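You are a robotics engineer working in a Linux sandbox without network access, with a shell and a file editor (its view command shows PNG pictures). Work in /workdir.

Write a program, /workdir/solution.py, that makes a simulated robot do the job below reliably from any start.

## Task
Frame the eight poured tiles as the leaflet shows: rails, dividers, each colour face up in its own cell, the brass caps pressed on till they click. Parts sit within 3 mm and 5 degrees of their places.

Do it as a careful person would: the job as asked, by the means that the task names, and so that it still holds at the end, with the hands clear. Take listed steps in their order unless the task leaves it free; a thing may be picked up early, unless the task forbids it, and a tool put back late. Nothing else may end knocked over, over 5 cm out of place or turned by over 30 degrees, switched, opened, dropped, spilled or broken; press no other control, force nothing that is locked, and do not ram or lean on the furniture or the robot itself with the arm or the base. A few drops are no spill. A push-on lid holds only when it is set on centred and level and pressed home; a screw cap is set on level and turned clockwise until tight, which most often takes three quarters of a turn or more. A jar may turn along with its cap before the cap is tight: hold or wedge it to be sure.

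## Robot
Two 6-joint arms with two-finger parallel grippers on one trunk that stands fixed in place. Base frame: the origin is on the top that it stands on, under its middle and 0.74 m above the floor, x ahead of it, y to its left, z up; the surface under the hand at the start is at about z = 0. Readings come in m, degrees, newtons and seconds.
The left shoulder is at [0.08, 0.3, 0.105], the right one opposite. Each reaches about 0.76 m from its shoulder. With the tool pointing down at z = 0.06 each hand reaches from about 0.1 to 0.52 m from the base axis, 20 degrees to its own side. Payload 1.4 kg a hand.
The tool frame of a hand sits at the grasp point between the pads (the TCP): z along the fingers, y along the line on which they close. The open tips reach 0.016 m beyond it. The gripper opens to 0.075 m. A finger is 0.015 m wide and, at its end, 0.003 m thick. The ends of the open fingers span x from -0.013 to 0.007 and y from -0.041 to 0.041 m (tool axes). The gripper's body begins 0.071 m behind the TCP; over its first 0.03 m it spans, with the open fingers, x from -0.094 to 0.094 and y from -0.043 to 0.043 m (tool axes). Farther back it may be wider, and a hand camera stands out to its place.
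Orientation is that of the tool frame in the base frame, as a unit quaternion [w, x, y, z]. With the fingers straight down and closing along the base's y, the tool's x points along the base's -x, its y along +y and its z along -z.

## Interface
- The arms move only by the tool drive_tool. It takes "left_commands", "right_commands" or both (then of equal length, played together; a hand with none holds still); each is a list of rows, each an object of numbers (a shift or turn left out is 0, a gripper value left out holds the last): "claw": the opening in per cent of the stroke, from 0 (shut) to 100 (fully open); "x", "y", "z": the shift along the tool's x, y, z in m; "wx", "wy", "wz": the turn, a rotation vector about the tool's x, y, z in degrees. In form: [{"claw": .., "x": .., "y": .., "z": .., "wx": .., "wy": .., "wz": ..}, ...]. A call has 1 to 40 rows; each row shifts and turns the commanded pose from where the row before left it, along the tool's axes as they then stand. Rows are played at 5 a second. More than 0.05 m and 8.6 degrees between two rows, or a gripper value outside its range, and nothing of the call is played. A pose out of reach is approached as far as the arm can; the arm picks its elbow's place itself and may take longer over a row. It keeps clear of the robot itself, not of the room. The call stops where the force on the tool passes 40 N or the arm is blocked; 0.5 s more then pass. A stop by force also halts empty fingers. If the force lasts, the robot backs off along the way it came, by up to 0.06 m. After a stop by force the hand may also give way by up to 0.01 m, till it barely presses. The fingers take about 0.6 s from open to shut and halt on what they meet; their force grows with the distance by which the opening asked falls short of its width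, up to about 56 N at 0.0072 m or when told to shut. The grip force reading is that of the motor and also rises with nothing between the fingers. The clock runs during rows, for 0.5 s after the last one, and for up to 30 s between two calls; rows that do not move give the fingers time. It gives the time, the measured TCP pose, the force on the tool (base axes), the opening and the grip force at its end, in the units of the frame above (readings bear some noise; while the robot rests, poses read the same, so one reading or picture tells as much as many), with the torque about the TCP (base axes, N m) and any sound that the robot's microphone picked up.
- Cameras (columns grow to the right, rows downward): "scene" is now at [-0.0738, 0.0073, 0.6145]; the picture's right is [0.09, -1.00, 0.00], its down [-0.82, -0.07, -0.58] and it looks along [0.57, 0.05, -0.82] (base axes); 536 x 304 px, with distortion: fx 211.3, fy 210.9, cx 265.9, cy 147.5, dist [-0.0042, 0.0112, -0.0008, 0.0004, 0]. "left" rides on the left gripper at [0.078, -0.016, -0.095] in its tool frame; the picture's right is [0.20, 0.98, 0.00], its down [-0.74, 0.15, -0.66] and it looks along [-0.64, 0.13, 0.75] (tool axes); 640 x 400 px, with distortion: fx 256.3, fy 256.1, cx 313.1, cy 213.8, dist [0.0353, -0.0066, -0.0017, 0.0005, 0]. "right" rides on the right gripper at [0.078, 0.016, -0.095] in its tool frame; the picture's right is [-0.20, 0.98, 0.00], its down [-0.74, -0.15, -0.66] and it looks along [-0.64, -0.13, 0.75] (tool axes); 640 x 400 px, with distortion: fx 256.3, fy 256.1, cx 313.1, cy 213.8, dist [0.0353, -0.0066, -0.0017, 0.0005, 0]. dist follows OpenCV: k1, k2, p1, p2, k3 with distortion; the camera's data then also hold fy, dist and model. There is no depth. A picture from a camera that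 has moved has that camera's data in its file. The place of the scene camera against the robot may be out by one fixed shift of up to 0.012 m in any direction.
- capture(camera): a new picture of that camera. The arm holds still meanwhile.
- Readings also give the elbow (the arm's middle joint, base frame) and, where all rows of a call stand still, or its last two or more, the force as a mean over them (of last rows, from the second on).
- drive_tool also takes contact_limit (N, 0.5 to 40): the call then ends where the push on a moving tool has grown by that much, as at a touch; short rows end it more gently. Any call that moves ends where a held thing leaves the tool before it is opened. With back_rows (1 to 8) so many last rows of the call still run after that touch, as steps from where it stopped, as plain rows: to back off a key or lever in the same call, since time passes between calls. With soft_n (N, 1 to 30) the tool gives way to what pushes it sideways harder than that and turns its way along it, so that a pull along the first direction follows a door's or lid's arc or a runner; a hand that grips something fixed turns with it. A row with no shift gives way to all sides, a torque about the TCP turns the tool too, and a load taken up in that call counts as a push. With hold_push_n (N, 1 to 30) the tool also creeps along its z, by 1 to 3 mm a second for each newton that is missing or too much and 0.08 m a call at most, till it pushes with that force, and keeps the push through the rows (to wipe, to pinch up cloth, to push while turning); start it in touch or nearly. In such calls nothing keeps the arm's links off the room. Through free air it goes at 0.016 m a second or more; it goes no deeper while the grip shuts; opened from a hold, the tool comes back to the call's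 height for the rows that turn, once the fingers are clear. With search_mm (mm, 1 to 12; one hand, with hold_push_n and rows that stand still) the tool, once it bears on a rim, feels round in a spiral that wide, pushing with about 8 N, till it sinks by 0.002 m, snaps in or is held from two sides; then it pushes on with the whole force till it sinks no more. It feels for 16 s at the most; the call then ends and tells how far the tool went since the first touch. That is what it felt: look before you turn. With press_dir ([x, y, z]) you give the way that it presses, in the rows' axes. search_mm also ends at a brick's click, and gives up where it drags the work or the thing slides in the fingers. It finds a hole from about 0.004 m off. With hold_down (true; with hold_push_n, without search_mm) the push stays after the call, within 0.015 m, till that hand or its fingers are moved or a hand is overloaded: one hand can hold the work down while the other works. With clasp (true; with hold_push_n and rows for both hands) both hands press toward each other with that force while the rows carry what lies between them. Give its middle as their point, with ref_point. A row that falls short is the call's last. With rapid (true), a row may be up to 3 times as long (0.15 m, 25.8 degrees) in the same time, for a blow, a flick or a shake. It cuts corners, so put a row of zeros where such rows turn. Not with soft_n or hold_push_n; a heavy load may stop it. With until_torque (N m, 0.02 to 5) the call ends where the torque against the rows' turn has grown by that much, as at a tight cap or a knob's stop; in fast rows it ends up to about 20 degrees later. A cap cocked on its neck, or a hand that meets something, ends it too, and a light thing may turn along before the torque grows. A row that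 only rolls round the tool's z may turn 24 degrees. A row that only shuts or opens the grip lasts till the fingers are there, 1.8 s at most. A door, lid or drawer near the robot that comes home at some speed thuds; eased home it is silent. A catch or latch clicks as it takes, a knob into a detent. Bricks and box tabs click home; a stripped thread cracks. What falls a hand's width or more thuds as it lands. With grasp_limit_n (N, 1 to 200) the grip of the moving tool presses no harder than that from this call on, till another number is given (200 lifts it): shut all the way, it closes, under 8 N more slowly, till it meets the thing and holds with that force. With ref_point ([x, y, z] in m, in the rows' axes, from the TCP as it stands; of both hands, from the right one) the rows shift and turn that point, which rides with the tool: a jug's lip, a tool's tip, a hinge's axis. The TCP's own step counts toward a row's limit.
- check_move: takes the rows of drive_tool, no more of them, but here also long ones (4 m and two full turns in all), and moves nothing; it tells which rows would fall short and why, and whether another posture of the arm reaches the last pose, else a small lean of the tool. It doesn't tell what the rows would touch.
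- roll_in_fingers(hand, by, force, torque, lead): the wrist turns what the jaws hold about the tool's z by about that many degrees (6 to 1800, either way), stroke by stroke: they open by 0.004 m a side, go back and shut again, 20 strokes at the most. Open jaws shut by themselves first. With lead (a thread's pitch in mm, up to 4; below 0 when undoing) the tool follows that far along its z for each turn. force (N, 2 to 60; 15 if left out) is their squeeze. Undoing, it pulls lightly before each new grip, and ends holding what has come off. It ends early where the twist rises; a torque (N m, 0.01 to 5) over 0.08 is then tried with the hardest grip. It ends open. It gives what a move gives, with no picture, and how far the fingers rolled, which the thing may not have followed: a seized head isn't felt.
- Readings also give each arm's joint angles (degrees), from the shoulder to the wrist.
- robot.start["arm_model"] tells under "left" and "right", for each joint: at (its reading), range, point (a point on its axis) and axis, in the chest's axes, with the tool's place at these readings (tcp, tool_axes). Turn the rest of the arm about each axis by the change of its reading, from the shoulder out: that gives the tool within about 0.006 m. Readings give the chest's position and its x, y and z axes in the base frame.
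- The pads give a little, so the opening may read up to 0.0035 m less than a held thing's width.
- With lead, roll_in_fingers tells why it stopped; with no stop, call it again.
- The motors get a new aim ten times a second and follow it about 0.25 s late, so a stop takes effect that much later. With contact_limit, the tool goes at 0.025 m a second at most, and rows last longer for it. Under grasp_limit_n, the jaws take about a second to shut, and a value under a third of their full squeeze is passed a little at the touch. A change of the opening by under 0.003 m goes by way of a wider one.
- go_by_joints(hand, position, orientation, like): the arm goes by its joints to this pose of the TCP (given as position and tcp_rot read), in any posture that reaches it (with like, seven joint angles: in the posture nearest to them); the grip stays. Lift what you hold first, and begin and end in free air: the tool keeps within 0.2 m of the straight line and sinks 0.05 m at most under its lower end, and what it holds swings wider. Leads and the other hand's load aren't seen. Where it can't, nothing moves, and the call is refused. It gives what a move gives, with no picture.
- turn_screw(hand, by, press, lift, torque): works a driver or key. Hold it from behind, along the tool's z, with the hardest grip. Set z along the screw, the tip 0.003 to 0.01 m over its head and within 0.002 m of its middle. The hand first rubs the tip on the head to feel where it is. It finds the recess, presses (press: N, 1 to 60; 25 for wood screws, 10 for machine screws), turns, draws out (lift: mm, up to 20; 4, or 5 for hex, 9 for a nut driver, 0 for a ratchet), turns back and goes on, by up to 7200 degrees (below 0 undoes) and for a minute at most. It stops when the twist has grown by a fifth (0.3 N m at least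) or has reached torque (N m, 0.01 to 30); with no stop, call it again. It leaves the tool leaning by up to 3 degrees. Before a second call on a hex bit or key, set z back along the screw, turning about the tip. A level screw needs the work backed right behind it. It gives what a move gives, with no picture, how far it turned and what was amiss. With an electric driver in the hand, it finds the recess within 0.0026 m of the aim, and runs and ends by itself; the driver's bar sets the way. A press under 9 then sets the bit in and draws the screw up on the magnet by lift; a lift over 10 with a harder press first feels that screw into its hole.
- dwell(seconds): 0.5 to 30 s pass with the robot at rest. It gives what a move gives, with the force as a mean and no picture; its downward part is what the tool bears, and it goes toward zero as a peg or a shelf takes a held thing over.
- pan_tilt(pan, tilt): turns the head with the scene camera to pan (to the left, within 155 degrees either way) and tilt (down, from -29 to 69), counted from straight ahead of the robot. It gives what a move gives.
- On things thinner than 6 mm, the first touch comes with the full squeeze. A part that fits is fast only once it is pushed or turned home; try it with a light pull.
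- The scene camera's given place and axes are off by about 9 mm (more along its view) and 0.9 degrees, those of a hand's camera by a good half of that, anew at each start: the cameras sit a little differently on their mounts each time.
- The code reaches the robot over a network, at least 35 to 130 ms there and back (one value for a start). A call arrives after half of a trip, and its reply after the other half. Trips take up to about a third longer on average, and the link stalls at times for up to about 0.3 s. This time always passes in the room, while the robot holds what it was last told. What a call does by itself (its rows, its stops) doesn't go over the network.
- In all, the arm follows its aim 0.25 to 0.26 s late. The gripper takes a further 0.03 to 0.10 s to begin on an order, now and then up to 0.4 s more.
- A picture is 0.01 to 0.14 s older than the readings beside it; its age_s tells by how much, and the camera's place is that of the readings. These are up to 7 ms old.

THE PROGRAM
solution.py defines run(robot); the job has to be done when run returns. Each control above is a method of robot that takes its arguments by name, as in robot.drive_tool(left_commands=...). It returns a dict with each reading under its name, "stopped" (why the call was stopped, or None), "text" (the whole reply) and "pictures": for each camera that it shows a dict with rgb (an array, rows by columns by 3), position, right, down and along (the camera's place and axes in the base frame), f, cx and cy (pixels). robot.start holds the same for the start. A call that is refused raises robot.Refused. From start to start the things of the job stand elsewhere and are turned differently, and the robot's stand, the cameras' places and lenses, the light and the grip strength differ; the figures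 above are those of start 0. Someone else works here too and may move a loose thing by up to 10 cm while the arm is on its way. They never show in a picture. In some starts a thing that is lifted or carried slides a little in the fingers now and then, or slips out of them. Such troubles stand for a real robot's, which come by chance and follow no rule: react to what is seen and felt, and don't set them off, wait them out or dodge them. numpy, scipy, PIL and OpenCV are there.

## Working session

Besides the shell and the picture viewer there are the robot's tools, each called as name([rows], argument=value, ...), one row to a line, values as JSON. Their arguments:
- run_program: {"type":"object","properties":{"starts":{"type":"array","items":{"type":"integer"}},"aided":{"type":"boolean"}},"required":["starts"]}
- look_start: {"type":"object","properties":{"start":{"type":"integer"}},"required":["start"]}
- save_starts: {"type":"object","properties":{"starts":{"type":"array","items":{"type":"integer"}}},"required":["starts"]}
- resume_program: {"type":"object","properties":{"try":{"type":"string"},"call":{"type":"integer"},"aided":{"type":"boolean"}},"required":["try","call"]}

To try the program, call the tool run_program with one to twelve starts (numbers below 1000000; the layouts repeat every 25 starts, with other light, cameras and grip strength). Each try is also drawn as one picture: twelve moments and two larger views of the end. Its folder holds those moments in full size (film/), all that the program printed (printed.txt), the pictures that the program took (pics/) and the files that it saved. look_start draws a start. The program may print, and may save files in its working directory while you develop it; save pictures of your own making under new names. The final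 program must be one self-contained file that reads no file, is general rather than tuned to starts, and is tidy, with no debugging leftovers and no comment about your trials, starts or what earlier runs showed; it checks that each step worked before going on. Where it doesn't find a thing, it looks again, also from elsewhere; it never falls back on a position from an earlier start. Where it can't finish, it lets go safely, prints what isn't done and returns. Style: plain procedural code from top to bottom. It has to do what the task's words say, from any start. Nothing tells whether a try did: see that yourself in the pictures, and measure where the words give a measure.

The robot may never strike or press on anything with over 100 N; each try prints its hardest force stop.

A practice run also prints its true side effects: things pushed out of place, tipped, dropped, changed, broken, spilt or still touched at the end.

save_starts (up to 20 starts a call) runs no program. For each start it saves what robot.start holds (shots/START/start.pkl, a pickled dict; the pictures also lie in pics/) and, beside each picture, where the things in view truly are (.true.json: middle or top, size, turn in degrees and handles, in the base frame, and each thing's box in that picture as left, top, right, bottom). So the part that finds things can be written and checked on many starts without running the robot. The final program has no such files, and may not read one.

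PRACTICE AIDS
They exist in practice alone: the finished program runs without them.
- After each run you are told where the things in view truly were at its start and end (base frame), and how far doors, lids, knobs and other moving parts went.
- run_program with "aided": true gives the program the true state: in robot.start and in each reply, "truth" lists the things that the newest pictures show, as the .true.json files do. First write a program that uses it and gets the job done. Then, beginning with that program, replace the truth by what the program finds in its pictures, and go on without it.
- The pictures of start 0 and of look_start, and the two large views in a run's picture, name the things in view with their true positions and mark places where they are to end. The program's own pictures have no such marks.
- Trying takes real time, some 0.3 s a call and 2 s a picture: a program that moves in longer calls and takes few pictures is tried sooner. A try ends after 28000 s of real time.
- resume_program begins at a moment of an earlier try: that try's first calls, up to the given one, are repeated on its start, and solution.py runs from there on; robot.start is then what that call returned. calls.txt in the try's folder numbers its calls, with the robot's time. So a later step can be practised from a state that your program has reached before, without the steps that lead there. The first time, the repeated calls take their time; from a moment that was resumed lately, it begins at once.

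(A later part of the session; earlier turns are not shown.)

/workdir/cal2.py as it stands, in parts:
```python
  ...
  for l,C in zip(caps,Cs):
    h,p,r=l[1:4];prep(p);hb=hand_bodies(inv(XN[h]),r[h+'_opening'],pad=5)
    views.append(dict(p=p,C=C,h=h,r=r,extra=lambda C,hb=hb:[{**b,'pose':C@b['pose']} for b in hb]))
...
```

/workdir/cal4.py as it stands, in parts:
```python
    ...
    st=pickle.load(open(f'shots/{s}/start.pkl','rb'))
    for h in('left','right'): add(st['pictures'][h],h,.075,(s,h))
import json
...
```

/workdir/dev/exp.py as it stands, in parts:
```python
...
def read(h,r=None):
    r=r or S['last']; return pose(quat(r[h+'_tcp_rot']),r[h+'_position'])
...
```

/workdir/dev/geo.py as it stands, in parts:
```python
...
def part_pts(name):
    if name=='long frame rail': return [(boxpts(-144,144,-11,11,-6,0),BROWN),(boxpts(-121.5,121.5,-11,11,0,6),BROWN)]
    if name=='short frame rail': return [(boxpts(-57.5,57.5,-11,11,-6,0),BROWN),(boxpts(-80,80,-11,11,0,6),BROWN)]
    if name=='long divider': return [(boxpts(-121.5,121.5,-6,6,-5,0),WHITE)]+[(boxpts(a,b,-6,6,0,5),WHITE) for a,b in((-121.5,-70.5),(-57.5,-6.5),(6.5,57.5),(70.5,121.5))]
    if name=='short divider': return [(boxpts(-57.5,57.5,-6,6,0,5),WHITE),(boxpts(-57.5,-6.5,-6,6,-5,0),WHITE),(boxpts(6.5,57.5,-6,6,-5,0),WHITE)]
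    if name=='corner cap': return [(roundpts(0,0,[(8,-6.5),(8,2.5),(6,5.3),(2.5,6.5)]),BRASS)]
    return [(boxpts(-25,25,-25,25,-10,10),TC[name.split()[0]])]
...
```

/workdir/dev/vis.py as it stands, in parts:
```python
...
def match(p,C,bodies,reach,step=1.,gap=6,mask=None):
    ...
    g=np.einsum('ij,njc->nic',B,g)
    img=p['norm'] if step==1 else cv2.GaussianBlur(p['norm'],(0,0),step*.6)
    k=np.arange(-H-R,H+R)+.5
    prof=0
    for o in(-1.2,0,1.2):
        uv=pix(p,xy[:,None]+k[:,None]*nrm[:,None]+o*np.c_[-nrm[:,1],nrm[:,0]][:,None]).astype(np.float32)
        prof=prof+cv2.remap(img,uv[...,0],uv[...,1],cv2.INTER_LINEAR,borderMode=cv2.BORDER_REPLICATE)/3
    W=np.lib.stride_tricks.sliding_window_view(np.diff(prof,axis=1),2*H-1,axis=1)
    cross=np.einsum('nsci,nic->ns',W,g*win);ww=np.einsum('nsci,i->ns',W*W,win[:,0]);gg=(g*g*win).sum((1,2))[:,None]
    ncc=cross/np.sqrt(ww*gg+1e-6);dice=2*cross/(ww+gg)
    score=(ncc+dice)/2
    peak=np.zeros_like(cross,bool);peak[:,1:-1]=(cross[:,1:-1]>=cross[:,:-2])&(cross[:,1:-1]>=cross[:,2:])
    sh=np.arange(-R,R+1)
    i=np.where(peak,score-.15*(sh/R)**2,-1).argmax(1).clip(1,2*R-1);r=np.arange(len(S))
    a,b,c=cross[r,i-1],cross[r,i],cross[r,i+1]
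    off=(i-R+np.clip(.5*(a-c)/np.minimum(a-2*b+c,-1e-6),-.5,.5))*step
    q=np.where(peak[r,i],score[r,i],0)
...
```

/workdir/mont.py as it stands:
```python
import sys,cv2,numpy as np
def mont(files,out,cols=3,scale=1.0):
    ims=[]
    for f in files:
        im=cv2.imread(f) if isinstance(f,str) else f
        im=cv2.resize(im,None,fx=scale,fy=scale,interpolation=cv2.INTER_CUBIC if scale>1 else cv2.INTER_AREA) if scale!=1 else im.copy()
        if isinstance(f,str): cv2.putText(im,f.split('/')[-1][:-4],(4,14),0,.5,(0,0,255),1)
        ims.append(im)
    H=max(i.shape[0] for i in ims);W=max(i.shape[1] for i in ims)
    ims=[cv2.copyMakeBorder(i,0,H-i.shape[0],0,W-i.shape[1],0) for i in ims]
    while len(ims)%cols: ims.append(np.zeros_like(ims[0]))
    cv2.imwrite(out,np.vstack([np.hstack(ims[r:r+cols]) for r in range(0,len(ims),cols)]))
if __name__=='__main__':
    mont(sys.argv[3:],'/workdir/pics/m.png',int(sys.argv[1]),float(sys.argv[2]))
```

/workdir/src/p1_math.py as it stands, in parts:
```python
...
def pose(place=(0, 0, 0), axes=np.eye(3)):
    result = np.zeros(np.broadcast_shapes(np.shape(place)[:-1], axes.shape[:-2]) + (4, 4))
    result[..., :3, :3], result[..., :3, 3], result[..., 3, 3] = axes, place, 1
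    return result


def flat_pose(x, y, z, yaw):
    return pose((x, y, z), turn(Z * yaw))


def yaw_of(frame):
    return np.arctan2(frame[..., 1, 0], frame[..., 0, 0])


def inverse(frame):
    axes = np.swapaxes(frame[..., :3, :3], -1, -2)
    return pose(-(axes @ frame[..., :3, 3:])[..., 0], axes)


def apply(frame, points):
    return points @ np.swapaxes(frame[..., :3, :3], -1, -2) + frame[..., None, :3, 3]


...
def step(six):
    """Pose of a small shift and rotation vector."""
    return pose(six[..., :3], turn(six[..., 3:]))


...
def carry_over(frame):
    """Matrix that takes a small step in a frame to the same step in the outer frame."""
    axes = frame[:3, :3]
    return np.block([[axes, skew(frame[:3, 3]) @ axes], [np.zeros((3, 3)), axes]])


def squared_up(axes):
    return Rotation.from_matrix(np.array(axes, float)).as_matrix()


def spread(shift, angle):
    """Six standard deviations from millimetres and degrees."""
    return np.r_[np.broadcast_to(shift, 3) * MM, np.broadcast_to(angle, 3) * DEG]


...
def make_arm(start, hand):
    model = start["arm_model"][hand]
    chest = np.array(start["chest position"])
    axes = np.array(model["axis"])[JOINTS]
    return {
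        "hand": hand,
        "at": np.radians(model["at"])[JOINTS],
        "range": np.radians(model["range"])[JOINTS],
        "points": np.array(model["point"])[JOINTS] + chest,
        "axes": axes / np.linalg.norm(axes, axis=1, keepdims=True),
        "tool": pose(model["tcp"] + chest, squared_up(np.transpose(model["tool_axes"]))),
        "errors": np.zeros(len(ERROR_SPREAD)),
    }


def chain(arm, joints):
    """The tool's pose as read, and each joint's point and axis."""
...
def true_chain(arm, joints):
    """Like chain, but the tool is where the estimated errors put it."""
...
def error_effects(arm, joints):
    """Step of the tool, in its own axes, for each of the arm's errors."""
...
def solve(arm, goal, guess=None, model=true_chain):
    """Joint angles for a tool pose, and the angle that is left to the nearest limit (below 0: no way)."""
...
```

View /workdir/pics/m.png

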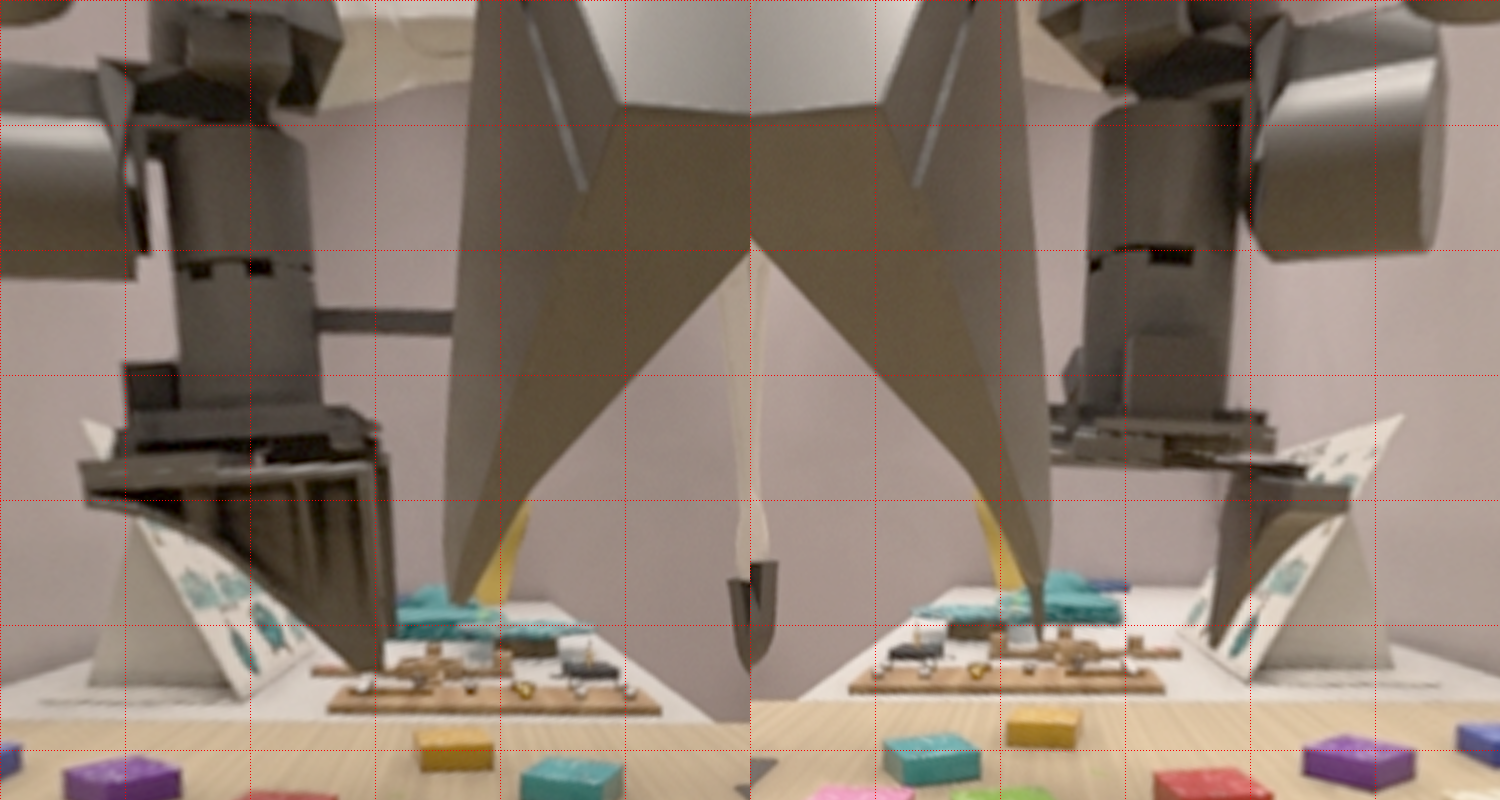

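```bash
cd /workdir/src; cat > p2_shapes.py <<'E'


# ---------------------------------------------------------------- shapes (in millimetres)

# Colours as they look once the picture is scaled so that the table has its own colour.
TABLE = np.array([205.0, 180.0, 135.0])
COLOURS = {
    "grey": (112, 116, 120), "wood": (250, 222, 165), "peg": (190, 130, 72), "brown": (100, 70, 58),
    "white": (240, 240, 238), "brass": (190, 140, 30), "black": (45, 42, 38),
    "teal": (35, 140, 150), "gold": (215, 150, 45), "cream": (240, 220, 180), "green": (115, 190, 50),
    "blue": (40, 70, 180), "purple": (95, 40, 150), "pink": (235, 110, 170), "red": (200, 40, 45),
}
TILES = ("teal", "gold", "cream", "green", "blue", "purple", "pink", "red")
SIZES = {"nest": (182, 310, 11.4), "board": (160, 288, 8), "long rail": (288, 22, 12), "short rail": (160, 22, 12),
         "cap": (16, 16, 13), "long divider": (243, 12, 10), "short divider": (115, 12, 10)}
SIZES.update({colour: (50, 50, 20) for colour in TILES})
HALF = {kind: np.array(size) * MM / 2 for kind, size in SIZES.items()}
BOARD_TOP = 13 * MM
PEG_HEIGHT = 20 * MM


def solid(corners, colour):
    """A convex solid with its faces and with sample points along its edges."""
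    corners = np.array(corners, float) * MM
    planes = ConvexHull(corners).equations
    planes = planes[np.unique(np.round(planes, 5) + 0.0, axis=0, return_index=True)[1]]
    lies_on = np.abs(corners @ planes[:, :3].T + planes[:, 3]) < 1e-7
    edges = []
    for i, j in itertools.combinations(range(len(corners)), 2):
        faces = planes[lies_on[i] & lies_on[j], :3]
        if len(faces) >= 2:
            span = corners[j] - corners[i]
            count = max(1, round(np.linalg.norm(span) / (1.5 * MM)))
            edges += [np.r_[corners[i] + span * (k + 0.5) / count, span / count, faces[0], faces[1]]
                      for k in range(count)]
    return {"corners": corners, "planes": planes, "edges": np.array(edges), "colour": np.array(COLOURS[colour], float)}


def block(colour, *ranges):
    return solid(list(itertools.product(*ranges)), colour)


def turned(colour, x, y, rings):
    angles = np.arange(12) * np.pi / 6
    return solid([(x + 1.02 * r * np.cos(a), y + 1.02 * r * np.sin(a), z) for r, z in rings for a in angles], colour)


def finger(side, pad):
    """The solids of one finger, from its tip up, grown by pad."""
    rings = [[(x, side * y, z) for x in (7 + pad, back - pad) for y in (inner - pad, outer + pad)]
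             for z, back, inner, outer in ((16 + pad, -5.1, -0.84, 1.8), (-9.3, -26.4, -0.26, 6.1),
                                           (-44.1, -59.6, 2.54, 20.5), (-60, -95, 4, 48))]
    return [solid(lower + upper, "black") for lower, upper in zip(rings, rings[1:])]


def make_shapes():
    shapes = {colour: [block(colour, (-25, 25), (-25, 25), (-10, 10))] for colour in TILES}
    walls = [((-90.9, -80.7), (-155.1, 155.1)), ((80.7, 90.9), (30, 155.1)), ((80.7, 90.9), (-155.1, -30)),
             ((-80.7, 80.7), (144.7, 155.1)), ((-80.7, 80.7), (-155.1, -144.7))]
    shapes["nest"] = [block("grey", xs, ys, (-5.7, 5.7)) for xs, ys in walls]
    shapes["board"] = [block("wood", (-80, 80), (-144, 144), (-4, 4))]
    shapes["board"] += [turned("peg", x, y, ((3.9, 4), (3.9, 22.5), (3, 24))) for x in (-69, 69) for y in (-133, 133)]
    shapes["long rail"] = [block("brown", (-144, 144), (-11, 11), (-6, 0)),
                           block("brown", (-121.5, 121.5), (-11, 11), (0, 6))]
    shapes["short rail"] = [block("brown", (-57.5, 57.5), (-11, 11), (-6, 0)),
                            block("brown", (-80, 80), (-11, 11), (0, 6))]
    shapes["long divider"] = [block("white", (-121.5, 121.5), (-6, 6), (-5, 0))]
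    shapes["long divider"] += [block("white", (x - 25.5, x + 25.5), (-6, 6), (0, 5)) for x in (-96, -32, 32, 96)]
    shapes["short divider"] = [block("white", (-57.5, 57.5), (-6, 6), (0, 5))]
    shapes["short divider"] += [block("white", (x - 25.5, x + 25.5), (-6, 6), (-5, 0)) for x in (-32, 32)]
    shapes["cap"] = [turned("brass", 0, 0, ((8, -6.5), (8, 2.5), (6, 5.3), (2.5, 6.5)))]
    return shapes


SHAPES = make_shapes()
FINGER_TIPS = {side: finger(side, 0)[:2] for side in (-1, 1)}
FINGER_MASKS = {side: finger(side, 0.8) for side in (-1, 1)}
PALM_MASK = [block("black", (-95, 9), (-90, 90), (-100, -59))]


# ---------------------------------------------------------------- pictures

def to_pixels(view, rays):
    k1, k2, p1, p2, k3 = view["dist"]
    x, y = rays[..., 0], rays[..., 1]
    square = np.minimum(x * x + y * y, 4)
    scale = 1 + square * (k1 + square * (k2 + square * k3))
    return np.stack([view["f"] * (x * scale + 2 * p1 * x * y + p2 * (square + 2 * x * x)) + view["cx"],
                     view["fy"] * (y * scale + p1 * (square + 2 * y * y) + 2 * p2 * x * y) + view["cy"]], -1)


def to_rays(view, pixels):
    lens = np.array([[view["f"], 0, view["cx"]], [0, view["fy"], view["cy"]], [0, 0, 1]])
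    return cv2.undistortPoints(np.array(pixels, float).reshape(-1, 1, 2), lens, np.array(view["dist"])).reshape(-1, 2)


def project(view, points):
    """Pixels of points in the camera's frame; those behind it land far outside the picture."""
    depth = points[..., 2:]
    return np.where(depth > 0.01, to_pixels(view, points[..., :2] / np.maximum(depth, 0.01)), -1e4)


def sample(image, pixels, outside=cv2.BORDER_CONSTANT):
    pixels = pixels.astype(np.float32)
    return cv2.remap(image, pixels[..., 0], pixels[..., 1], cv2.INTER_LINEAR, borderMode=outside)


def cast(rays, bodies):
    """Depth, colour and body number along camera rays. A body is (solids, pose in the camera, its use)."""
    rays = np.c_[rays, np.ones(len(rays))].astype(np.float32)
    depth, colour, owner = np.full(len(rays), 9.0), np.tile(TABLE, (len(rays), 1)), np.full(len(rays), -1)
    for number, (solids, frame, _) in enumerate(bodies):
        for part in solids:
            corners = apply(frame, part["corners"])
            if corners[:, 2].min() > 0.01:
                flat = corners[:, :2] / corners[:, 2:]
                (left, top), (right, bottom) = flat.min(0), flat.max(0)
                near = np.flatnonzero((rays[:, 0] > left) & (rays[:, 0] < right)
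                                      & (rays[:, 1] > top) & (rays[:, 1] < bottom))
            else:
                near = np.arange(len(rays) * (corners[:, 2].max() > 0.01))
            normals = part["planes"][:, :3] @ frame[:3, :3].T
            heights = part["planes"][:, 3] - normals @ frame[:3, 3]
            front = heights > 0
            if not len(near) or not front.any():
                continue
            nearness = (normals / -heights[:, None]).astype(np.float32) @ rays[near].T
            face, entry = nearness[front].argmin(0), nearness[front].min(0)
            hit = entry > np.maximum(nearness[~front].max(0), 1 / depth[near])
            depth[near[hit]], owner[near[hit]] = 1 / entry[hit], number
            light = 0.55 + 0.45 * np.clip(part["planes"][front, 2], 0, 1)
            colour[near[hit]] = part["colour"] * light[face[hit], None]
    return depth, colour, owner


def edge_samples(view, bodies, spacing):
    """Visible points on the bodies' edges: place in the camera's frame, normal in the picture, body number."""
    height, width = view["image"].shape[:2]
    found = [np.zeros((0, 6))]
    for number, (solids, frame, use) in enumerate(bodies):
        if use is None:
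            continue
        edges = np.vstack([part["edges"] for part in solids])
        points, spans = apply(frame, edges[:, :3]), edges[:, 3:6] @ frame[:3, :3].T
        eye = inverse(frame)[:3, 3] - edges[:, :3]
        first, second = (eye * edges[:, 6:9]).sum(1) > 0, (eye * edges[:, 9:]).sum(1) > 0
        depth = np.maximum(points[:, 2:], 0.01)
        along = (spans[:, :2] - points[:, :2] / depth * spans[:, 2:]) / depth
        length = np.linalg.norm(along, axis=1) + 1e-12
        pixels = project(view, points)
        keep = (first != second) | first & ((edges[:, 6:9] * edges[:, 9:]).sum(1) < 0.6)
        keep &= (points[:, 2] > 0.03) & (pixels > 3).all(1) & (pixels < (width - 4, height - 4)).all(1)
        keep &= np.arange(len(edges)) * 0.618034 % 1 < length * view["f"] / spacing
        found.append(np.c_[points, -along[:, 1] / length, along[:, 0] / length, np.full(len(edges), number)][keep])
    found = np.vstack(found)
    return found[cast(found[:, :2] / found[:, 2:3], bodies)[0] > found[:, 2] - 0.4 * MM]


def match_edges(view, bodies, reach, scale):
    """Edge samples, how many pixels off each is found in the picture, and how alike it looks (0 to 1)."""
    samples = edge_samples(view, bodies, (3 if view["camera"] == "scene" else 5) * scale)
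    rays, normals = samples[:, :2] / samples[:, 2:3], samples[:, 3:5] * scale / view["f"]
    half, span = 5, int(np.ceil(reach / scale)) + 1
    across = np.arange(-half, half)[:, None] + 0.5
    _, colours, owners = cast((rays[:, None] + across * normals[:, None]).reshape(-1, 2), bodies)
    wanted = np.diff(colours.reshape(-1, 2 * half, 3), axis=1)
    masks = np.array([use is None for _, _, use in bodies] + [False])
    keep = (np.linalg.norm(wanted[:, half - 1], axis=1) > 20) & ~masks[owners.reshape(-1, 2 * half)].any(1)
    if not keep.any():
        return samples[keep], np.zeros(0), np.zeros(0)
    samples, rays, normals = samples[keep], rays[keep], normals[keep]
    taps = np.arange(1 - half, half)
    wanted = np.exp(-0.5 * ((taps[:, None] - taps) / 1.1) ** 2) / (1.1 * 2.5066) @ wanted[keep]
    window = np.exp(-0.5 * (taps / 3) ** 2)

    image = view["image"] if scale == 1 else cv2.GaussianBlur(view["image"], (0, 0), 0.6 * scale)
    lines = rays[:, None] + (np.arange(-half - span, half + span)[:, None] + 0.5) * normals[:, None]
    sideways = (normals[:, ::-1] * (-1.2, 1.2))[:, None]
    profile = sum(sample(image, to_pixels(view, lines + k * sideways), cv2.BORDER_REPLICATE) for k in (-1, 0, 1)) / 3
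    seen = np.lib.stride_tricks.sliding_window_view(np.diff(profile, axis=1), len(taps), axis=1)
    cross = np.einsum("nsci,nic->ns", seen, wanted * window[:, None])
    seen_power = np.einsum("nsci,i->ns", seen * seen, window)
    wanted_power = np.einsum("nic,i->n", wanted * wanted, window)[:, None]
    likeness = cross / (2 * np.sqrt(seen_power * wanted_power + 1e-6)) + cross / (seen_power + wanted_power)
    likeness = np.where((cross[:, 1:-1] >= cross[:, :-2]) & (cross[:, 1:-1] >= cross[:, 2:]), likeness[:, 1:-1], -1)
    best, rows = (likeness - 0.15 * (np.arange(1 - span, span) / span) ** 2).argmax(1), np.arange(len(samples))
    before, peak, after = cross[rows, best], cross[rows, best + 1], cross[rows, best + 2]
    fraction = np.clip(0.5 * (before - after) / np.minimum(before - 2 * peak + after, -1e-6), -0.5, 0.5)
    return samples, (best + 1 - span + fraction) * scale, likeness[rows, best]


def edge_slopes(view, samples, frame):
    """Pixels that each sample moves for a small step of its body in the body's own axes."""
    rays = samples[:, :2] / samples[:, 2:3]
    slopes = np.c_[samples[:, 3:5], -(samples[:, 3:5] * rays).sum(1)] * view["f"] / samples[:, 2:3] @ frame[:3, :3]
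    return np.c_[slopes, np.cross(apply(inverse(frame), samples[:, :3]), slopes)]


def edge_weights(likeness, misses, width, scale):
    return np.clip((likeness - 0.35) / 0.4, 0, 1) / (1.5 * scale * (1 + (misses / width) ** 2)) ** 2


def balanced(rgb):
    """The picture with its colours scaled by those of the table in it."""
    image = rgb.astype(np.float32)
    some = image[::4, ::4].reshape(-1, 3)
    red, green, blue = np.log(some + 1).T
    wooden = (some[:, 0] > 90) & (np.abs(red - blue - 0.43) < 0.27) & (np.abs(red - green - 0.12) < 0.14)
    wooden &= green - blue > 0.1
    return image * (TABLE / np.median(some[wooden], axis=0)).astype(np.float32) if wooden.sum() > 50 else image


def given_pose(picture):
    return pose(picture["position"], squared_up(np.transpose([picture["right"], picture["down"], picture["along"]])))


def find_mount(view, nominal, opening):
    """The camera's pose in the tool's frame, from the outline of the open fingers; None if they are not seen."""
    fingers = {side: pose(Y * side * opening / 2) for side in (-1, 1)}
    outline = np.zeros(view["image"].shape[:2], np.uint8)
    for side, frame in fingers.items():
        for part in FINGER_TIPS[side]:
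            pixels = project(view, apply(inverse(nominal) @ frame, part["corners"]))
            cv2.fillConvexPoly(outline, cv2.convexHull(pixels.astype(np.int32)), 1)
    dark = (view["image"].max(2) < 85) & (np.ptp(view["image"], axis=2) < 30)
    overlap = cv2.matchTemplate(dark[110:290, 130:500].astype(np.float32) - 0.5,
                                outline[150:250, 170:460].astype(np.float32) - 0.5, cv2.TM_CCORR)
    row, column = np.unravel_index(overlap.argmax(), overlap.shape)
    offset = np.r_[np.array([column - 40, row - 40]) * 0.12 / view["f"], 0, 0, 0, 0]
    firmness = np.diag(spread(6, 0.3) ** -2.0)
    for reach, scale in ((16, 2), (10, 2), (6, 1), (3, 1), (2, 1)):
        tool = step(offset) @ inverse(nominal)
        bodies = [(FINGER_TIPS[side], tool @ frame, True) for side, frame in fingers.items()]
        samples, misses, likeness = match_edges(view, bodies + [(PALM_MASK, tool @ pose(Z * 0.016), None)], reach, scale)
        slopes, change = edge_slopes(view, samples, np.eye(4)), np.zeros(6)
        for width in np.geomspace(reach, 0.5 * scale + 0.1 * reach, 8):
            weighted = slopes.T * edge_weights(likeness, misses - slopes @ change, width, scale)
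            change = np.linalg.solve(weighted @ slopes + firmness, weighted @ misses - firmness @ offset)
        offset = offset + change
    agree = (likeness > 0.45) & (np.abs(misses - slopes @ change) < 1.2)
    return nominal @ inverse(step(offset)) if agree.sum() > 0.55 * max(len(agree), 30) else None
E
cat > p3_filter.py <<'E'


# ---------------------------------------------------------------- the filter

KINDS = ["nest", "board"] + ["long rail"] * 2 + ["short rail"] * 2 + ["cap"] * 4 + ["long divider"]
KINDS += ["short divider"] * 3 + list(TILES)
VIEW_SPREAD = spread(0.12, 0.05)
world = {}


def set_up(robot):
    """Everything that the program knows lives in world; each arm, thing and the head own a slot in the filter."""
    start = robot.start
    world.update(robot=robot, reply=start, random=np.random.default_rng(0), head={"errors": np.zeros(6)})
    world["things"] = [{"kind": kind, "state": "lost", "pose": np.eye(4)} for kind in KINDS]
    world["nest"], world["board"] = world["things"][:2]
    for hand in HANDS:
        arm = world[hand] = make_arm(start, hand)
        arm["joints"] = arm["rest joints"] = arm["at"]
        arm["nominal mount"] = arm["mount"] = inverse(arm["tool"]) @ given_pose(start["pictures"][hand])
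    spreads = []
    for owner, own in [(world[hand], ERROR_SPREAD) for hand in HANDS] + [(world["head"], spread(7, 0.6))] + [
            (thing, spread(1, 1)) for thing in world["things"]]:
        owner["slot"] = np.arange(len(own)) + len(spreads)
        spreads += list(own)
    world["doubt"] = np.diag(np.square(spreads))


def forget(slot, spreads):
    world["doubt"][slot, :] = world["doubt"][:, slot] = 0
    loosen(slot, spreads)


def loosen(slot, spreads):
    world["doubt"][slot, slot] += spreads ** 2


def lay(thing, frame, shift=4.0, angle=4.0):
    """Notes that a thing lies flat on the table at about this pose."""
    thing.update(state="loose", pose=flat_pose(*frame[:2, 3], HALF[thing["kind"]][2], yaw_of(frame)))
    forget(thing["slot"], spread((shift, shift, 0.05), (0.03, 0.03, angle)))


def shift_estimate(change):
    for owner in (world["left"], world["right"], world["head"]):
        owner["errors"] = owner["errors"] + change[owner["slot"]]
    for thing in world["things"]:
        thing["pose"] = thing["pose"] @ step(change[thing["slot"]])


def age_rest(arm, joints):
    """The part of an arm's error that varies with place is forgotten as the arm travels."""
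    way = gap(chain(arm, arm["rest joints"])[0], chain(arm, joints)[0])
    kept = np.exp(-np.linalg.norm(way / spread(150, 45)) - 0.02)
    rest = arm["slot"][-6:]
    arm["errors"] = np.r_[arm["errors"][:-6], arm["errors"][-6:] * kept]
    arm["rest joints"] = joints
    world["doubt"][rest, :] *= kept
    world["doubt"][:, rest] *= kept
    loosen(rest, REST_SPREAD * np.sqrt(1 - kept ** 2))
    loosen(arm["slot"], ERROR_SPREAD * 0.004)


def camera_pose(view):
    if view["camera"] == "scene":
        return view["given"] @ step(world["head"]["errors"])
    arm = world[view["camera"]]
    return true_chain(arm, view["joints"])[0] @ arm["mount"]


def camera_effects(view):
    """Step of the camera, in its own axes, for each number in the filter."""
    effects = np.zeros((6, len(world["doubt"])))
    if view["camera"] == "scene":
        effects[:, world["head"]["slot"]] = np.eye(6)
    else:
        arm = world[view["camera"]]
        effects[:, arm["slot"]] = carry_over(inverse(arm["mount"])) @ error_effects(arm, view["joints"])
    return effects


def hand_masks(view):
    if view["camera"] == "scene":
        return []
    tool = inverse(world[view["camera"]]["mount"])
    return [(FINGER_MASKS[side], tool @ pose(Y * side * view["opening"] / 2), None) for side in (-1, 1)] + [
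        (PALM_MASK, tool, None)]


def bodies_in(view):
    """What should show in a view. The pose of a held thing is kept in the frame of its tool."""
    outer, bodies = inverse(camera_pose(view)), []
    for thing in world["things"]:
        if thing["state"] == view["camera"]:
            bodies.append((SHAPES[thing["kind"]], inverse(world[thing["state"]]["mount"]) @ thing["pose"], thing))
        elif thing["state"] in ("loose", "set"):
            frame = outer @ thing["pose"]
            reach = 0.7 if view["camera"] != "scene" else 2
            if -0.1 < frame[2, 3] and np.linalg.norm(frame[:3, 3]) < reach:
                bodies.append((SHAPES[thing["kind"]], frame, thing))
    return bodies + hand_masks(view)


def tint(colours):
    """Colours in a space where distance tells how unlike they are."""
    logs = np.log(np.asarray(colours, np.float32) + 15)
    return logs @ np.array([[0.23, 2, 0], [0.23, -2, 2], [0.23, 0, -2]], np.float32)


def aim_roughly(view):
    """Searches the camera poses that the filter allows for the one whose colours agree best with the picture."""
    height, width = view["image"].shape[:2]
    grid = np.stack(np.meshgrid(np.arange(0, width, 4), np.arange(0, height, 4)), -1)
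    rays, bodies = to_rays(view, grid), bodies_in(view)
    depth, colours, owners = cast(rays, bodies)
    riding = np.array([use is None or use["state"] in HANDS for _, _, use in bodies] + [False])[owners]
    telling = (owners >= 0) & ~riding & (np.linalg.norm(tint(colours) - tint(TABLE), axis=1) > 0.35)
    chosen = world["random"].permutation(np.flatnonzero(telling))[:500]
    effects = camera_effects(view)
    allowed = effects @ world["doubt"] @ effects.T
    if len(chosen) < 20:
        return np.zeros(len(world["doubt"]))
    points, wanted = np.c_[rays[chosen], np.ones(len(chosen))] * depth[chosen, None], tint(colours[chosen])
    image = tint(cv2.GaussianBlur(view["image"], (0, 0), 1.5))
    image[cv2.resize(riding.reshape(grid.shape[:2]).astype(np.uint8), (width, height)) > 0] = 0
    mean, cloud = np.zeros(6), allowed * 1.5
    for _ in range(10):
        tries = world["random"].multivariate_normal(mean, cloud, 500, method="cholesky")
        seen = sample(image, project(view, apply(inverse(step(tries)), points)))
        best = tries[np.argsort(-np.exp(-((seen - wanted) ** 2).sum(-1) / 0.15).sum(1))[:35]]
        mean, cloud = best.mean(0), np.cov(best.T) * 1.2 + cloud * 0.15
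    return world["doubt"] @ effects.T @ np.linalg.solve(allowed, mean)


def fit_edges(view, change, stages):
    """Moves the estimate till the edges meet. Gives each thing's (samples, share that agree), and the new doubt."""
    doubt, effects = world["doubt"], camera_effects(view)
    shift_estimate(change)
    for reach, scale in stages:
        bodies = bodies_in(view)
        samples, misses, likeness = match_edges(view, bodies, reach, scale)
        numbers = np.unique(samples[:, 5]).astype(int)
        if not len(numbers):
            return {}, doubt
        links, slopes = np.zeros((len(numbers), 6, len(doubt))), np.zeros((len(samples), len(numbers), 6))
        for i, number in enumerate(numbers):
            _, frame, thing = bodies[number]
            links[i] = -carry_over(inverse(frame)) @ effects * (thing["state"] not in HANDS)
            links[i, :, thing["slot"]] += np.eye(6)
            slopes[samples[:, 5] == number, i] = edge_slopes(view, samples[samples[:, 5] == number], frame)
        links, slopes = links.reshape(-1, len(doubt)), slopes.reshape(len(samples), -1)
        allowed = links @ doubt @ links.T + np.diag(np.tile(VIEW_SPREAD, len(numbers)) ** 2)
        whole, left = misses + slopes @ (links @ change), misses
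        trusted, members = np.ones(len(samples), bool), samples[:, 5] == numbers[:, None]
        for width in np.geomspace(reach, 0.5 * scale + 0.1 * reach, 8):
            weighted = slopes.T * edge_weights(likeness, left, width, scale) * trusted
            blend = np.linalg.inv(np.eye(len(allowed)) + weighted @ slopes @ allowed)
            pull = blend @ weighted @ whole
            left = whole - slopes @ (allowed @ pull)
            shares = (members & (likeness > 0.45) & (np.abs(left) < 1.2)).sum(1) / members.sum(1)
            trusted = (shares > 0.4) @ members if reach <= 3 and width < 1.2 else trusted
        shift_estimate(doubt @ (links.T @ pull) - change)
        change = doubt @ (links.T @ pull)
    gain = links @ doubt
    doubt = doubt - gain.T @ blend @ weighted @ slopes @ gain
    marks = {id(bodies[n][2]): (count, share) for n, count, share in zip(numbers, members.sum(1), shares)}
    return marks, (doubt + doubt.T) / 2


def study(view):
    """Corrects the filter with a picture. Tells whether the picture could be matched with what is known."""
    owners = [world["left"], world["right"], world["head"]] + world["things"]
    before = [dict(owner) for owner in owners]
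    effects, doubt = camera_effects(view), world["doubt"]
    blur = np.sqrt(np.diag(effects @ doubt @ effects.T) @ [25, 25, 10, 1, 1, 0.5]) * view["f"]
    for attempt in range(int(blur > 8), 3):
        world["doubt"] = doubt
        change = aim_roughly(view) if attempt else np.zeros(len(doubt))
        stages = [(16, 3), (10, 2), (5, 1), (3, 1)]
        marks, world["doubt"] = fit_edges(view, change, stages[2 * (view["camera"] == "scene"):])
        for thing in world["things"]:
            thing["samples"], thing["agreement"] = marks.get(id(thing), (0, 0.0))
        standing = np.array([(t["samples"], t["agreement"]) for t in world["things"] if t["state"] not in HANDS])
        view["agreement"] = standing.prod(1).sum() / max(standing[:, 0].sum(), 1)
        if view["agreement"] > 0.55 or standing[:, 0].sum() < 15 and not attempt:
            return True
        for owner, old in zip(owners, before):
            owner.update(old, agreement=0.0, samples=owner.get("samples", 0))
    world["doubt"] = doubt
    return False


def make_view(camera, picture):
    view = dict(picture, camera=camera, image=balanced(picture["rgb"]), given=given_pose(picture))
    if camera != "scene":
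        arm = world[camera]
        view["opening"] = world["reply"][camera + "_opening"]
        view["joints"] = solve(arm, view["given"] @ inverse(arm["nominal mount"]), arm["joints"], chain)[0]
        age_rest(arm, view["joints"])
    return view
E
cd /workdir; cat > dev/dv.py <<'E'
import pickle,sys,time,glob,os
for f in sorted(glob.glob('/workdir/src/p*.py')): exec(compile(open(f).read(),f,'exec'))
sys.path.insert(0,'/workdir')
from mont import mont
np.set_printoptions(precision=2,suppress=True,linewidth=220)
class Fake:
    def __init__(s,start): s.start=start
def kind_of(n): return {'corner cap':'cap','long frame rail':'long rail','short frame rail':'short rail'}.get(n,n.split()[0] if 'poured tile' in n else n)
def draw(view,sc=2,pts=True):
    im=cv2.resize(view['rgb'][...,::-1],None,fx=sc,fy=sc,interpolation=cv2.INTER_CUBIC);B=bodies_in(view)
    S,off,q=match_edges(view,B,3,1)
    for u,g in zip(project(view,S[:,:3]),(q>.45)&(np.abs(off)<1.2)): cv2.circle(im,tuple(np.round(((u+.5)*sc-.5)*8).astype(int)),8 if sc>1 else 6,(0,200,0) if g else (255,0,255),-1,cv2.LINE_AA,3)
    return im
E
cat > t.py <<'E'
exec(open('dev/dv.py').read())
for s in(0,25,50,75):
    st,log=pickle.load(open(f'runs/005_start{s}/log.pkl','rb'));set_up(Fake(st))
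    for h in HANDS:
        t=time.time();m=find_mount(make_view(h,st['pictures'][h]),world[h]['nominal mount'],st[h+'_opening'])
        print(h,gap(world[h]['nominal mount'],m)/spread(1,1),time.time()-t);world[h]['mount']=m
    caps=[l for l in log if l[0]=='cap'];rng=np.random.default_rng(s)
    for t in {tuple(t['centre']):t for l in caps for t in l[4]}.values():
        th=[a for a in world['things'] if a['kind']==kind_of(t['name']) and a['state']=='lost'][0]
        lay(th,flat_pose(*(t['centre']+rng.normal(size=3)*.002),(t['yaw']+rng.normal()*1.5)*DEG));th['t']=t
    lay(world['nest'],flat_pose(.3634,.0247,0,0),.01,.001);lay(world['board'],world['nest']['pose'],.5,.2);world['board']['pose'][2,3]=.009
    out=[];t=time.time()
    for l in caps:
        h,p,r=l[1:4];world['reply']=r;world[h]['joints']=np.radians(r[h+'_joint angles'])[JOINTS]
        v=make_view(h,p);C=camera_pose(v);ok=study(v);e=gap(C,camera_pose(v))
        out.append(f"{'' if ok else '!'}{v['agreement']:.2f}/{np.linalg.norm(e[:3])*1000:.1f}")
    print(s,(time.time()-t)/len(caps),' '.join(out))
    print(gap(world['nest']['pose'],world['board']['pose'])/spread(1,1),np.array([(a['pose'][:2,3]-a['t']['centre'][:2])*1000 for a in world['things'] if 't' in a]).T)
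cv2.imwrite('pics/m.png',draw(v))
E
export OPENBLAS_NUM_THREADS=1; python3 t.py
```

```text
left [-1.57 -1.28  2.43  0.09 -0.12 -0.07] 0.17964458465576172
right [-3.77 -0.99  5.37 -0.18 -0.11  0.08] 0.15665769577026367
0 0.5046492616335551 0.92/9.8 0.94/5.3 0.92/0.8 0.95/1.2 0.96/2.2 0.94/0.9 0.91/1.0 0.95/0.5 0.97/1.2 0.97/1.7 0.93/0.3 0.88/1.1 0.89/1.5 0.94/1.0 0.95/0.3 0.94/0.4 0.96/0.9 0.96/1.0 0.93/0.8 0.88/1.0 0.90/1.0 0.91/1.0 0.95/0.6 0.96/0.5 0.97/6.6 0.94/3.8 0.95/4.4 0.97/1.2 0.99/2.2 0.96/0.3 0.97/0.9 0.98/1.3 0.97/1.2 0.93/0.5 0.97/1.2 0.97/0.6 0.98/0.3 0.99/1.3 0.97/0.3 0.96/0.9 0.93/0.2 0.96/1.0 0.98/1.4 0.97/0.7 0.93/0.8 0.97/0.7 0.95/0.2 0.96/0.4
[-0.05 -0.04  3.22  0.02 -0.02  0.01] [[ 0.41  0.27 -0.56 -0.62  1.48  0.06 -0.16  0.31 -0.12 -0.64 -0.27  0.91 -0.72  2.33  1.48 -0.38  0.54]
 [-0.03  0.06 -0.76  0.04 -1.74 -0.18 -0.31 -0.08  0.3   1.54  2.51  0.11  0.14  1.75  1.75  0.47  1.16]]
left [-2.13  0.16  4.56 -0.14  0.09  0.07] 0.16543054580688477
right [ 5.39 -4.88  0.83  0.1  -0.02 -0.04] 0.1409463882446289
25 0.4942487378915151 0.94/11.6 0.94/5.7 0.91/0.8 0.95/1.4 0.96/1.8 0.95/0.7 0.92/1.1 0.96/1.1 0.97/0.4 0.97/1.6 0.96/1.1 0.89/1.5 0.89/1.5 0.93/1.4 0.95/1.3 0.94/0.6 0.97/1.7 0.96/1.0 0.94/1.0 0.91/1.2 0.90/0.9 0.96/1.2 0.95/0.5 0.97/0.6 0.97/6.4 0.88/4.4 0.96/4.8 0.97/1.2 0.98/2.0 0.97/0.6 0.97/1.0 0.98/1.5 0.98/1.1 0.95/0.7 0.95/1.2 0.97/0.8 0.97/0.5 0.98/1.5 0.97/0.9 0.96/0.6 0.93/0.3 0.97/1.0 0.98/1.1 0.97/0.4 0.94/0.7 0.98/0.5 0.96/0.4 0.95/0.4
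[-0.04 -0.08  3.22  0.03 -0.02  0.02] [[ 0.47  0.36 -0.47 -0.47  1.42  0.16 -0.17  0.39 -0.12 -0.57 -0.24  1.04 -0.77  2.56  1.73 -0.39  0.62]
 [-0.03  0.12 -0.83 -0.07 -1.57 -0.2  -0.4  -0.02  0.3   1.86  2.82  0.21  0.13  2.18  1.9   0.35  1.17]]
left [ 0.35 -1.11  0.83  0.16 -0.04 -0.05] 0.1430225372314453
right [ 0.02  7.15  5.93 -0.13 -0.04 -0.04] 0.12677979469299316
50 0.48670245707035065 0.93/9.5 0.94/4.5 0.92/0.8 0.95/1.4 0.96/2.1 0.93/0.8 0.94/1.1 0.95/0.8 0.96/0.8 0.96/1.7 0.94/0.7 0.88/1.2 0.89/1.6 0.90/0.9 0.95/1.2 0.94/0.6 0.97/0.7 0.95/0.6 0.94/0.9 0.92/0.7 0.90/1.0 0.95/1.3 0.94/0.7 0.97/0.4 0.97/6.8 0.95/4.3 0.97/4.6 0.98/0.9 0.99/2.1 0.97/1.0 0.97/1.0 0.99/1.7 0.98/1.3 0.94/1.0 0.95/1.1 0.97/0.4 0.93/0.6 0.99/1.4 0.96/0.5 0.97/0.7 0.95/0.6 0.97/0.8 0.93/0.9 0.97/0.3 0.95/0.5 0.97/0.7 0.95/0.4 0.95/0.2
[-0.08 -0.1   3.27  0.03 -0.04  0.01] [[ 0.3   0.37 -0.54 -0.68  1.18  1.14  0.05 -0.23 -0.38 -0.17 -0.46 -0.14  0.87 -0.67  1.77  1.37 -0.34  0.62]
 [-0.07  0.1  -0.78  0.01 -1.41 -1.47 -0.05 -0.33  0.3   0.68  1.95  2.81  0.07  0.03  1.76  1.52  0.34  1.08]]
left [ 4.97  0.05 -3.68 -0.09  0.06  0.03] 0.12472343444824219
right [-5.69  2.65  1.66 -0.1  -0.15  0.02] 0.14325547218322754
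75 0.4843086649974187 0.94/11.0 0.94/5.5 0.87/1.0 0.96/1.4 0.96/1.5 0.95/1.1 0.94/0.9 0.96/0.8 0.97/0.9 0.98/1.8 0.95/0.7 0.89/1.5 0.91/1.6 0.90/1.1 0.95/1.2 0.95/0.2 0.98/0.6 0.95/0.7 0.95/1.0 0.94/0.9 0.84/0.5 0.96/1.1 0.97/1.4 0.97/0.6 0.97/5.3 0.96/4.0 0.96/4.8 0.97/0.9 0.98/2.1 0.98/0.9 0.97/0.8 0.98/1.6 0.97/1.1 0.93/0.5 0.95/1.8 0.97/0.8 0.96/0.3 0.99/0.8 0.97/0.1 0.97/0.6 0.95/0.5 0.97/0.6 0.98/1.1 0.97/0.5 0.95/0.4 0.97/1.0 0.96/0.4 0.97/0.4
[ 0.04 -0.05  3.17  0.01 -0.01 -0.01] [[ 0.56  0.36 -0.43 -0.49  1.16  1.19  0.14 -0.15  0.28 -0.11 -0.43  0.    1.29 -0.5   2.7   1.92 -0.26  0.94]
 [-0.03  0.01 -0.78 -0.02 -1.44 -1.31 -0.16 -0.32  0.04  0.3   1.99  2.86  0.15  0.16  1.94  1.84  0.37  1.15]]
```

```bash
cd /workdir; cat >> dev/dv.py <<'E'
def ortho(view,z=.008,res=.002,img=None,x=(-.02,.74),y=(.85,-.65)):
    xs,ys=np.meshgrid(np.arange(x[1],x[0],-res),np.arange(y[0],y[1],-res),indexing='ij')
    P=np.stack([xs,ys,xs*0+z],-1);return sample(view['image'] if img is None else img,project(view,apply(inverse(camera_pose(view)),P)))
def use_truth(truths,sh=.5,an=.5):
    for t in {tuple(t['centre']):t for L in truths for t in L}.values():
        th=[a for a in world['things'] if a['kind']==kind_of(t['name']) and a['state']=='lost']
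        if th: lay(th[0],flat_pose(*t['centre'],t['yaw']*DEG),sh,an);th[0]['t']=t
E
cat > t.py <<'E'
exec(open('dev/dv.py').read())
col={};ims=[]
def gather(v,tag):
    h,w=v['image'].shape[:2];g=np.stack(np.meshgrid(np.arange(w),np.arange(h)),-1);B=bodies_in(v)
    d,c,o=cast(to_rays(v,g),B);c=c.reshape(h,w,3);o=o.reshape(h,w)
    for n,(s,f,t) in enumerate(B):
        if t is None or t.get('agreement',0)<.6: continue
        top=np.abs(c-s[0]['colour']).max(-1)<1;side=np.abs(c-s[0]['colour']*.55).max(-1)<1
        for nm,m in(('top',top),('side',side)):
            m=cv2.erode(((o==n)&m).astype(np.uint8),np.ones((2,2) if tag=='s' else(4,4)))>0
            if m.sum()>2: col.setdefault((t['kind'].split()[-1],nm,tag),[]).append(np.median(v['image'][m],0))
for f in sorted(glob.glob('runs/007_*/log.pkl')):
    st,log=pickle.load(open(f,'rb'));set_up(Fake(st));use_truth([l[3] for l in log])
    for i,(c,p,r,_) in enumerate(log[:3]):
        v=make_view(c,p);ok=study(v);gather(v,'s')
        if i==0: print(f[5:17],ok,round(v['agreement'],2),world['head']['errors']/spread(1,1),np.median(p['rgb']/np.maximum(v['image'],1e-3)*TABLE,axis=(0,1)));ims.append(ortho(v,res=.0025).clip(0,255).astype(np.uint8)[...,::-1])
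for s in(0,25,50,75):
    st,log=pickle.load(open(f'runs/005_start{s}/log.pkl','rb'));set_up(Fake(st))
    for h in HANDS: world[h]['mount']=find_mount(make_view(h,st['pictures'][h]),world[h]['nominal mount'],st[h+'_opening'])
    caps=[l for l in log if l[0]=='cap'];use_truth([l[4] for l in caps],2,2)
    lay(world['nest'],flat_pose(.3634,.0247,0,0),.01,.001);lay(world['board'],world['nest']['pose'],.5,.2);world['board']['pose'][2,3]=.009
    for l in caps[::4]:
        h,p,r=l[1:4];world['reply']=r;world[h]['joints']=np.radians(r[h+'_joint angles'])[JOINTS]
        v=make_view(h,p);study(v);gather(v,'h')
for k in sorted({k[0] for k in col}):
    print(k,' | '.join(f"{nm}{tag} {np.median(col[k,nm,tag],0).astype(int)} s{np.std(tint(col[k,nm,tag]),0)}" for nm in('top','side') for tag in'sh' if (k,nm,tag) in col))
mont(ims,'pics/m.png',3,1)
E
export OPENBLAS_NUM_THREADS=1; python3 t.py
```

```text
007_start100 True 0.99 [ 4.58  4.03 -0.11 -1.18 -0.25 -0.74] [193. 164. 129.]
007_start101 True 0.92 [-4.53  1.34 -3.56  0.2   0.63  0.53] [150. 131. 100.]
007_start102 True 0.94 [ 6.88  3.22 10.19 -0.27 -0.18  0.64] [194. 173. 135.]
007_start103 True 0.99 [ 3.77  3.77 -4.57  0.22  0.26 -0.42] [154. 136. 109.]
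007_start107 True 0.97 [-4.82  0.73  1.07 -0.04 -0.44  1.12] [179. 148. 114.]
007_start111 True 0.93 [-10.19  -3.35  -5.83   0.48  -0.37  -0.61] [166. 143. 111.]
007_start112 True 0.95 [ 4.15 -4.66 -5.58 -0.61  0.31 -0.01] [187. 163. 127.]
007_start115 True 0.95 [  1.85  -4.6  -11.84   0.58   0.16   0.09] [189. 172. 140.]
007_start116 True 0.96 [  2.74   6.14 -10.92  -0.16   0.23  -0.35] [183. 156. 116.]
007_start118 True 0.89 [-0.32 -1.32  2.22  0.42  0.69 -0.49] [158. 135. 102.]
007_start119 True 0.88 [  4.32  -2.07 -12.12   1.13   0.75   1.19] [184. 152. 116.]
007_start121 True 0.97 [ 0.29 -4.47 11.09 -0.3  -0.43 -0.02] [188. 163. 121.]
blue tops [ 67  90 187] s[0.08 0.11 0.15] | toph [ 80  93 176] s[0.07 0.1  0.2 ] | sides [49 43 71] s[0.16 0.15 0.44] | sideh [30 32 75] s[0.05 0.07 0.07]
board toph [233 217 151] s[0.06 0.09 0.09] | sideh [79 62 36] s[0.09 0.09 0.12]
cap sides [142 111  62] s[0.06 0.07 0.17] | sideh [133  90  16] s[0.06 0.04 0.2 ]
cream tops [267 250 194] s[0.03 0.05 0.04] | toph [243 238 196] s[0.04 0.08 0.11] | sides [144 121  81] s[0.04 0.03 0.06] | sideh [148 125  82] s[0.06 0.03 0.06]
divider tops [276 274 251] s[0.07 0.03 0.04] | toph [242 243 233] s[0.05 0.05 0.07] | sides [142 127  98] s[0.09 0.05 0.09] | sideh [118 108  87] s[0.09 0.04 0.07]
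gold tops [239 177  65] s[0.08 0.05 0.25] | sides [117  82  31] s[0.14 0.11 0.5 ]
green tops [135 212  47] s[0.12 0.1  0.51] | toph [140 216  46] s[0.13 0.07 0.49] | sides [82 93 32] s[0.16 0.18 0.51] | sideh [ 74 103  16] s[0.13 0.14 0.37]
nest toph [121 123 121] s[0.08 0.03 0.06] | sideh [57 51 41] s[0.1  0.05 0.05]
pink tops [260 131 180] s[0.05 0.11 0.06] | sides [134  69  71] s[0.1  0.26 0.23]
purple tops [114  59 154] s[0.08 0.12 0.14] | toph [ 96  58 115] s[0.1  0.19 0.33] | sides [63 36 58] s[0.1  0.22 0.39] | sideh [43 18 42] s[0.12 0.07 0.19]
rail tops [113  86  66] s[0.08 0.09 0.1 ] | toph [107  80  60] s[0.07 0.06 0.09] | sides [80 61 35] s[0.32 0.26 0.31] | sideh [42 27 14] s[0.11 0.09 0.09]
red tops [218  54  50] s[0.04 0.13 0.06] | toph [205  63  60] s[0.13 0.34 0.07] | sides [105  35  17] s[0.14 0.53 0.18] | sideh [120  31  20] s[0.15 0.38 0.08]
teal tops [ 47 173 176] s[0.11 0.42 0.04] | sides [54 84 70] s[0.14 0.46 0.1 ]
```

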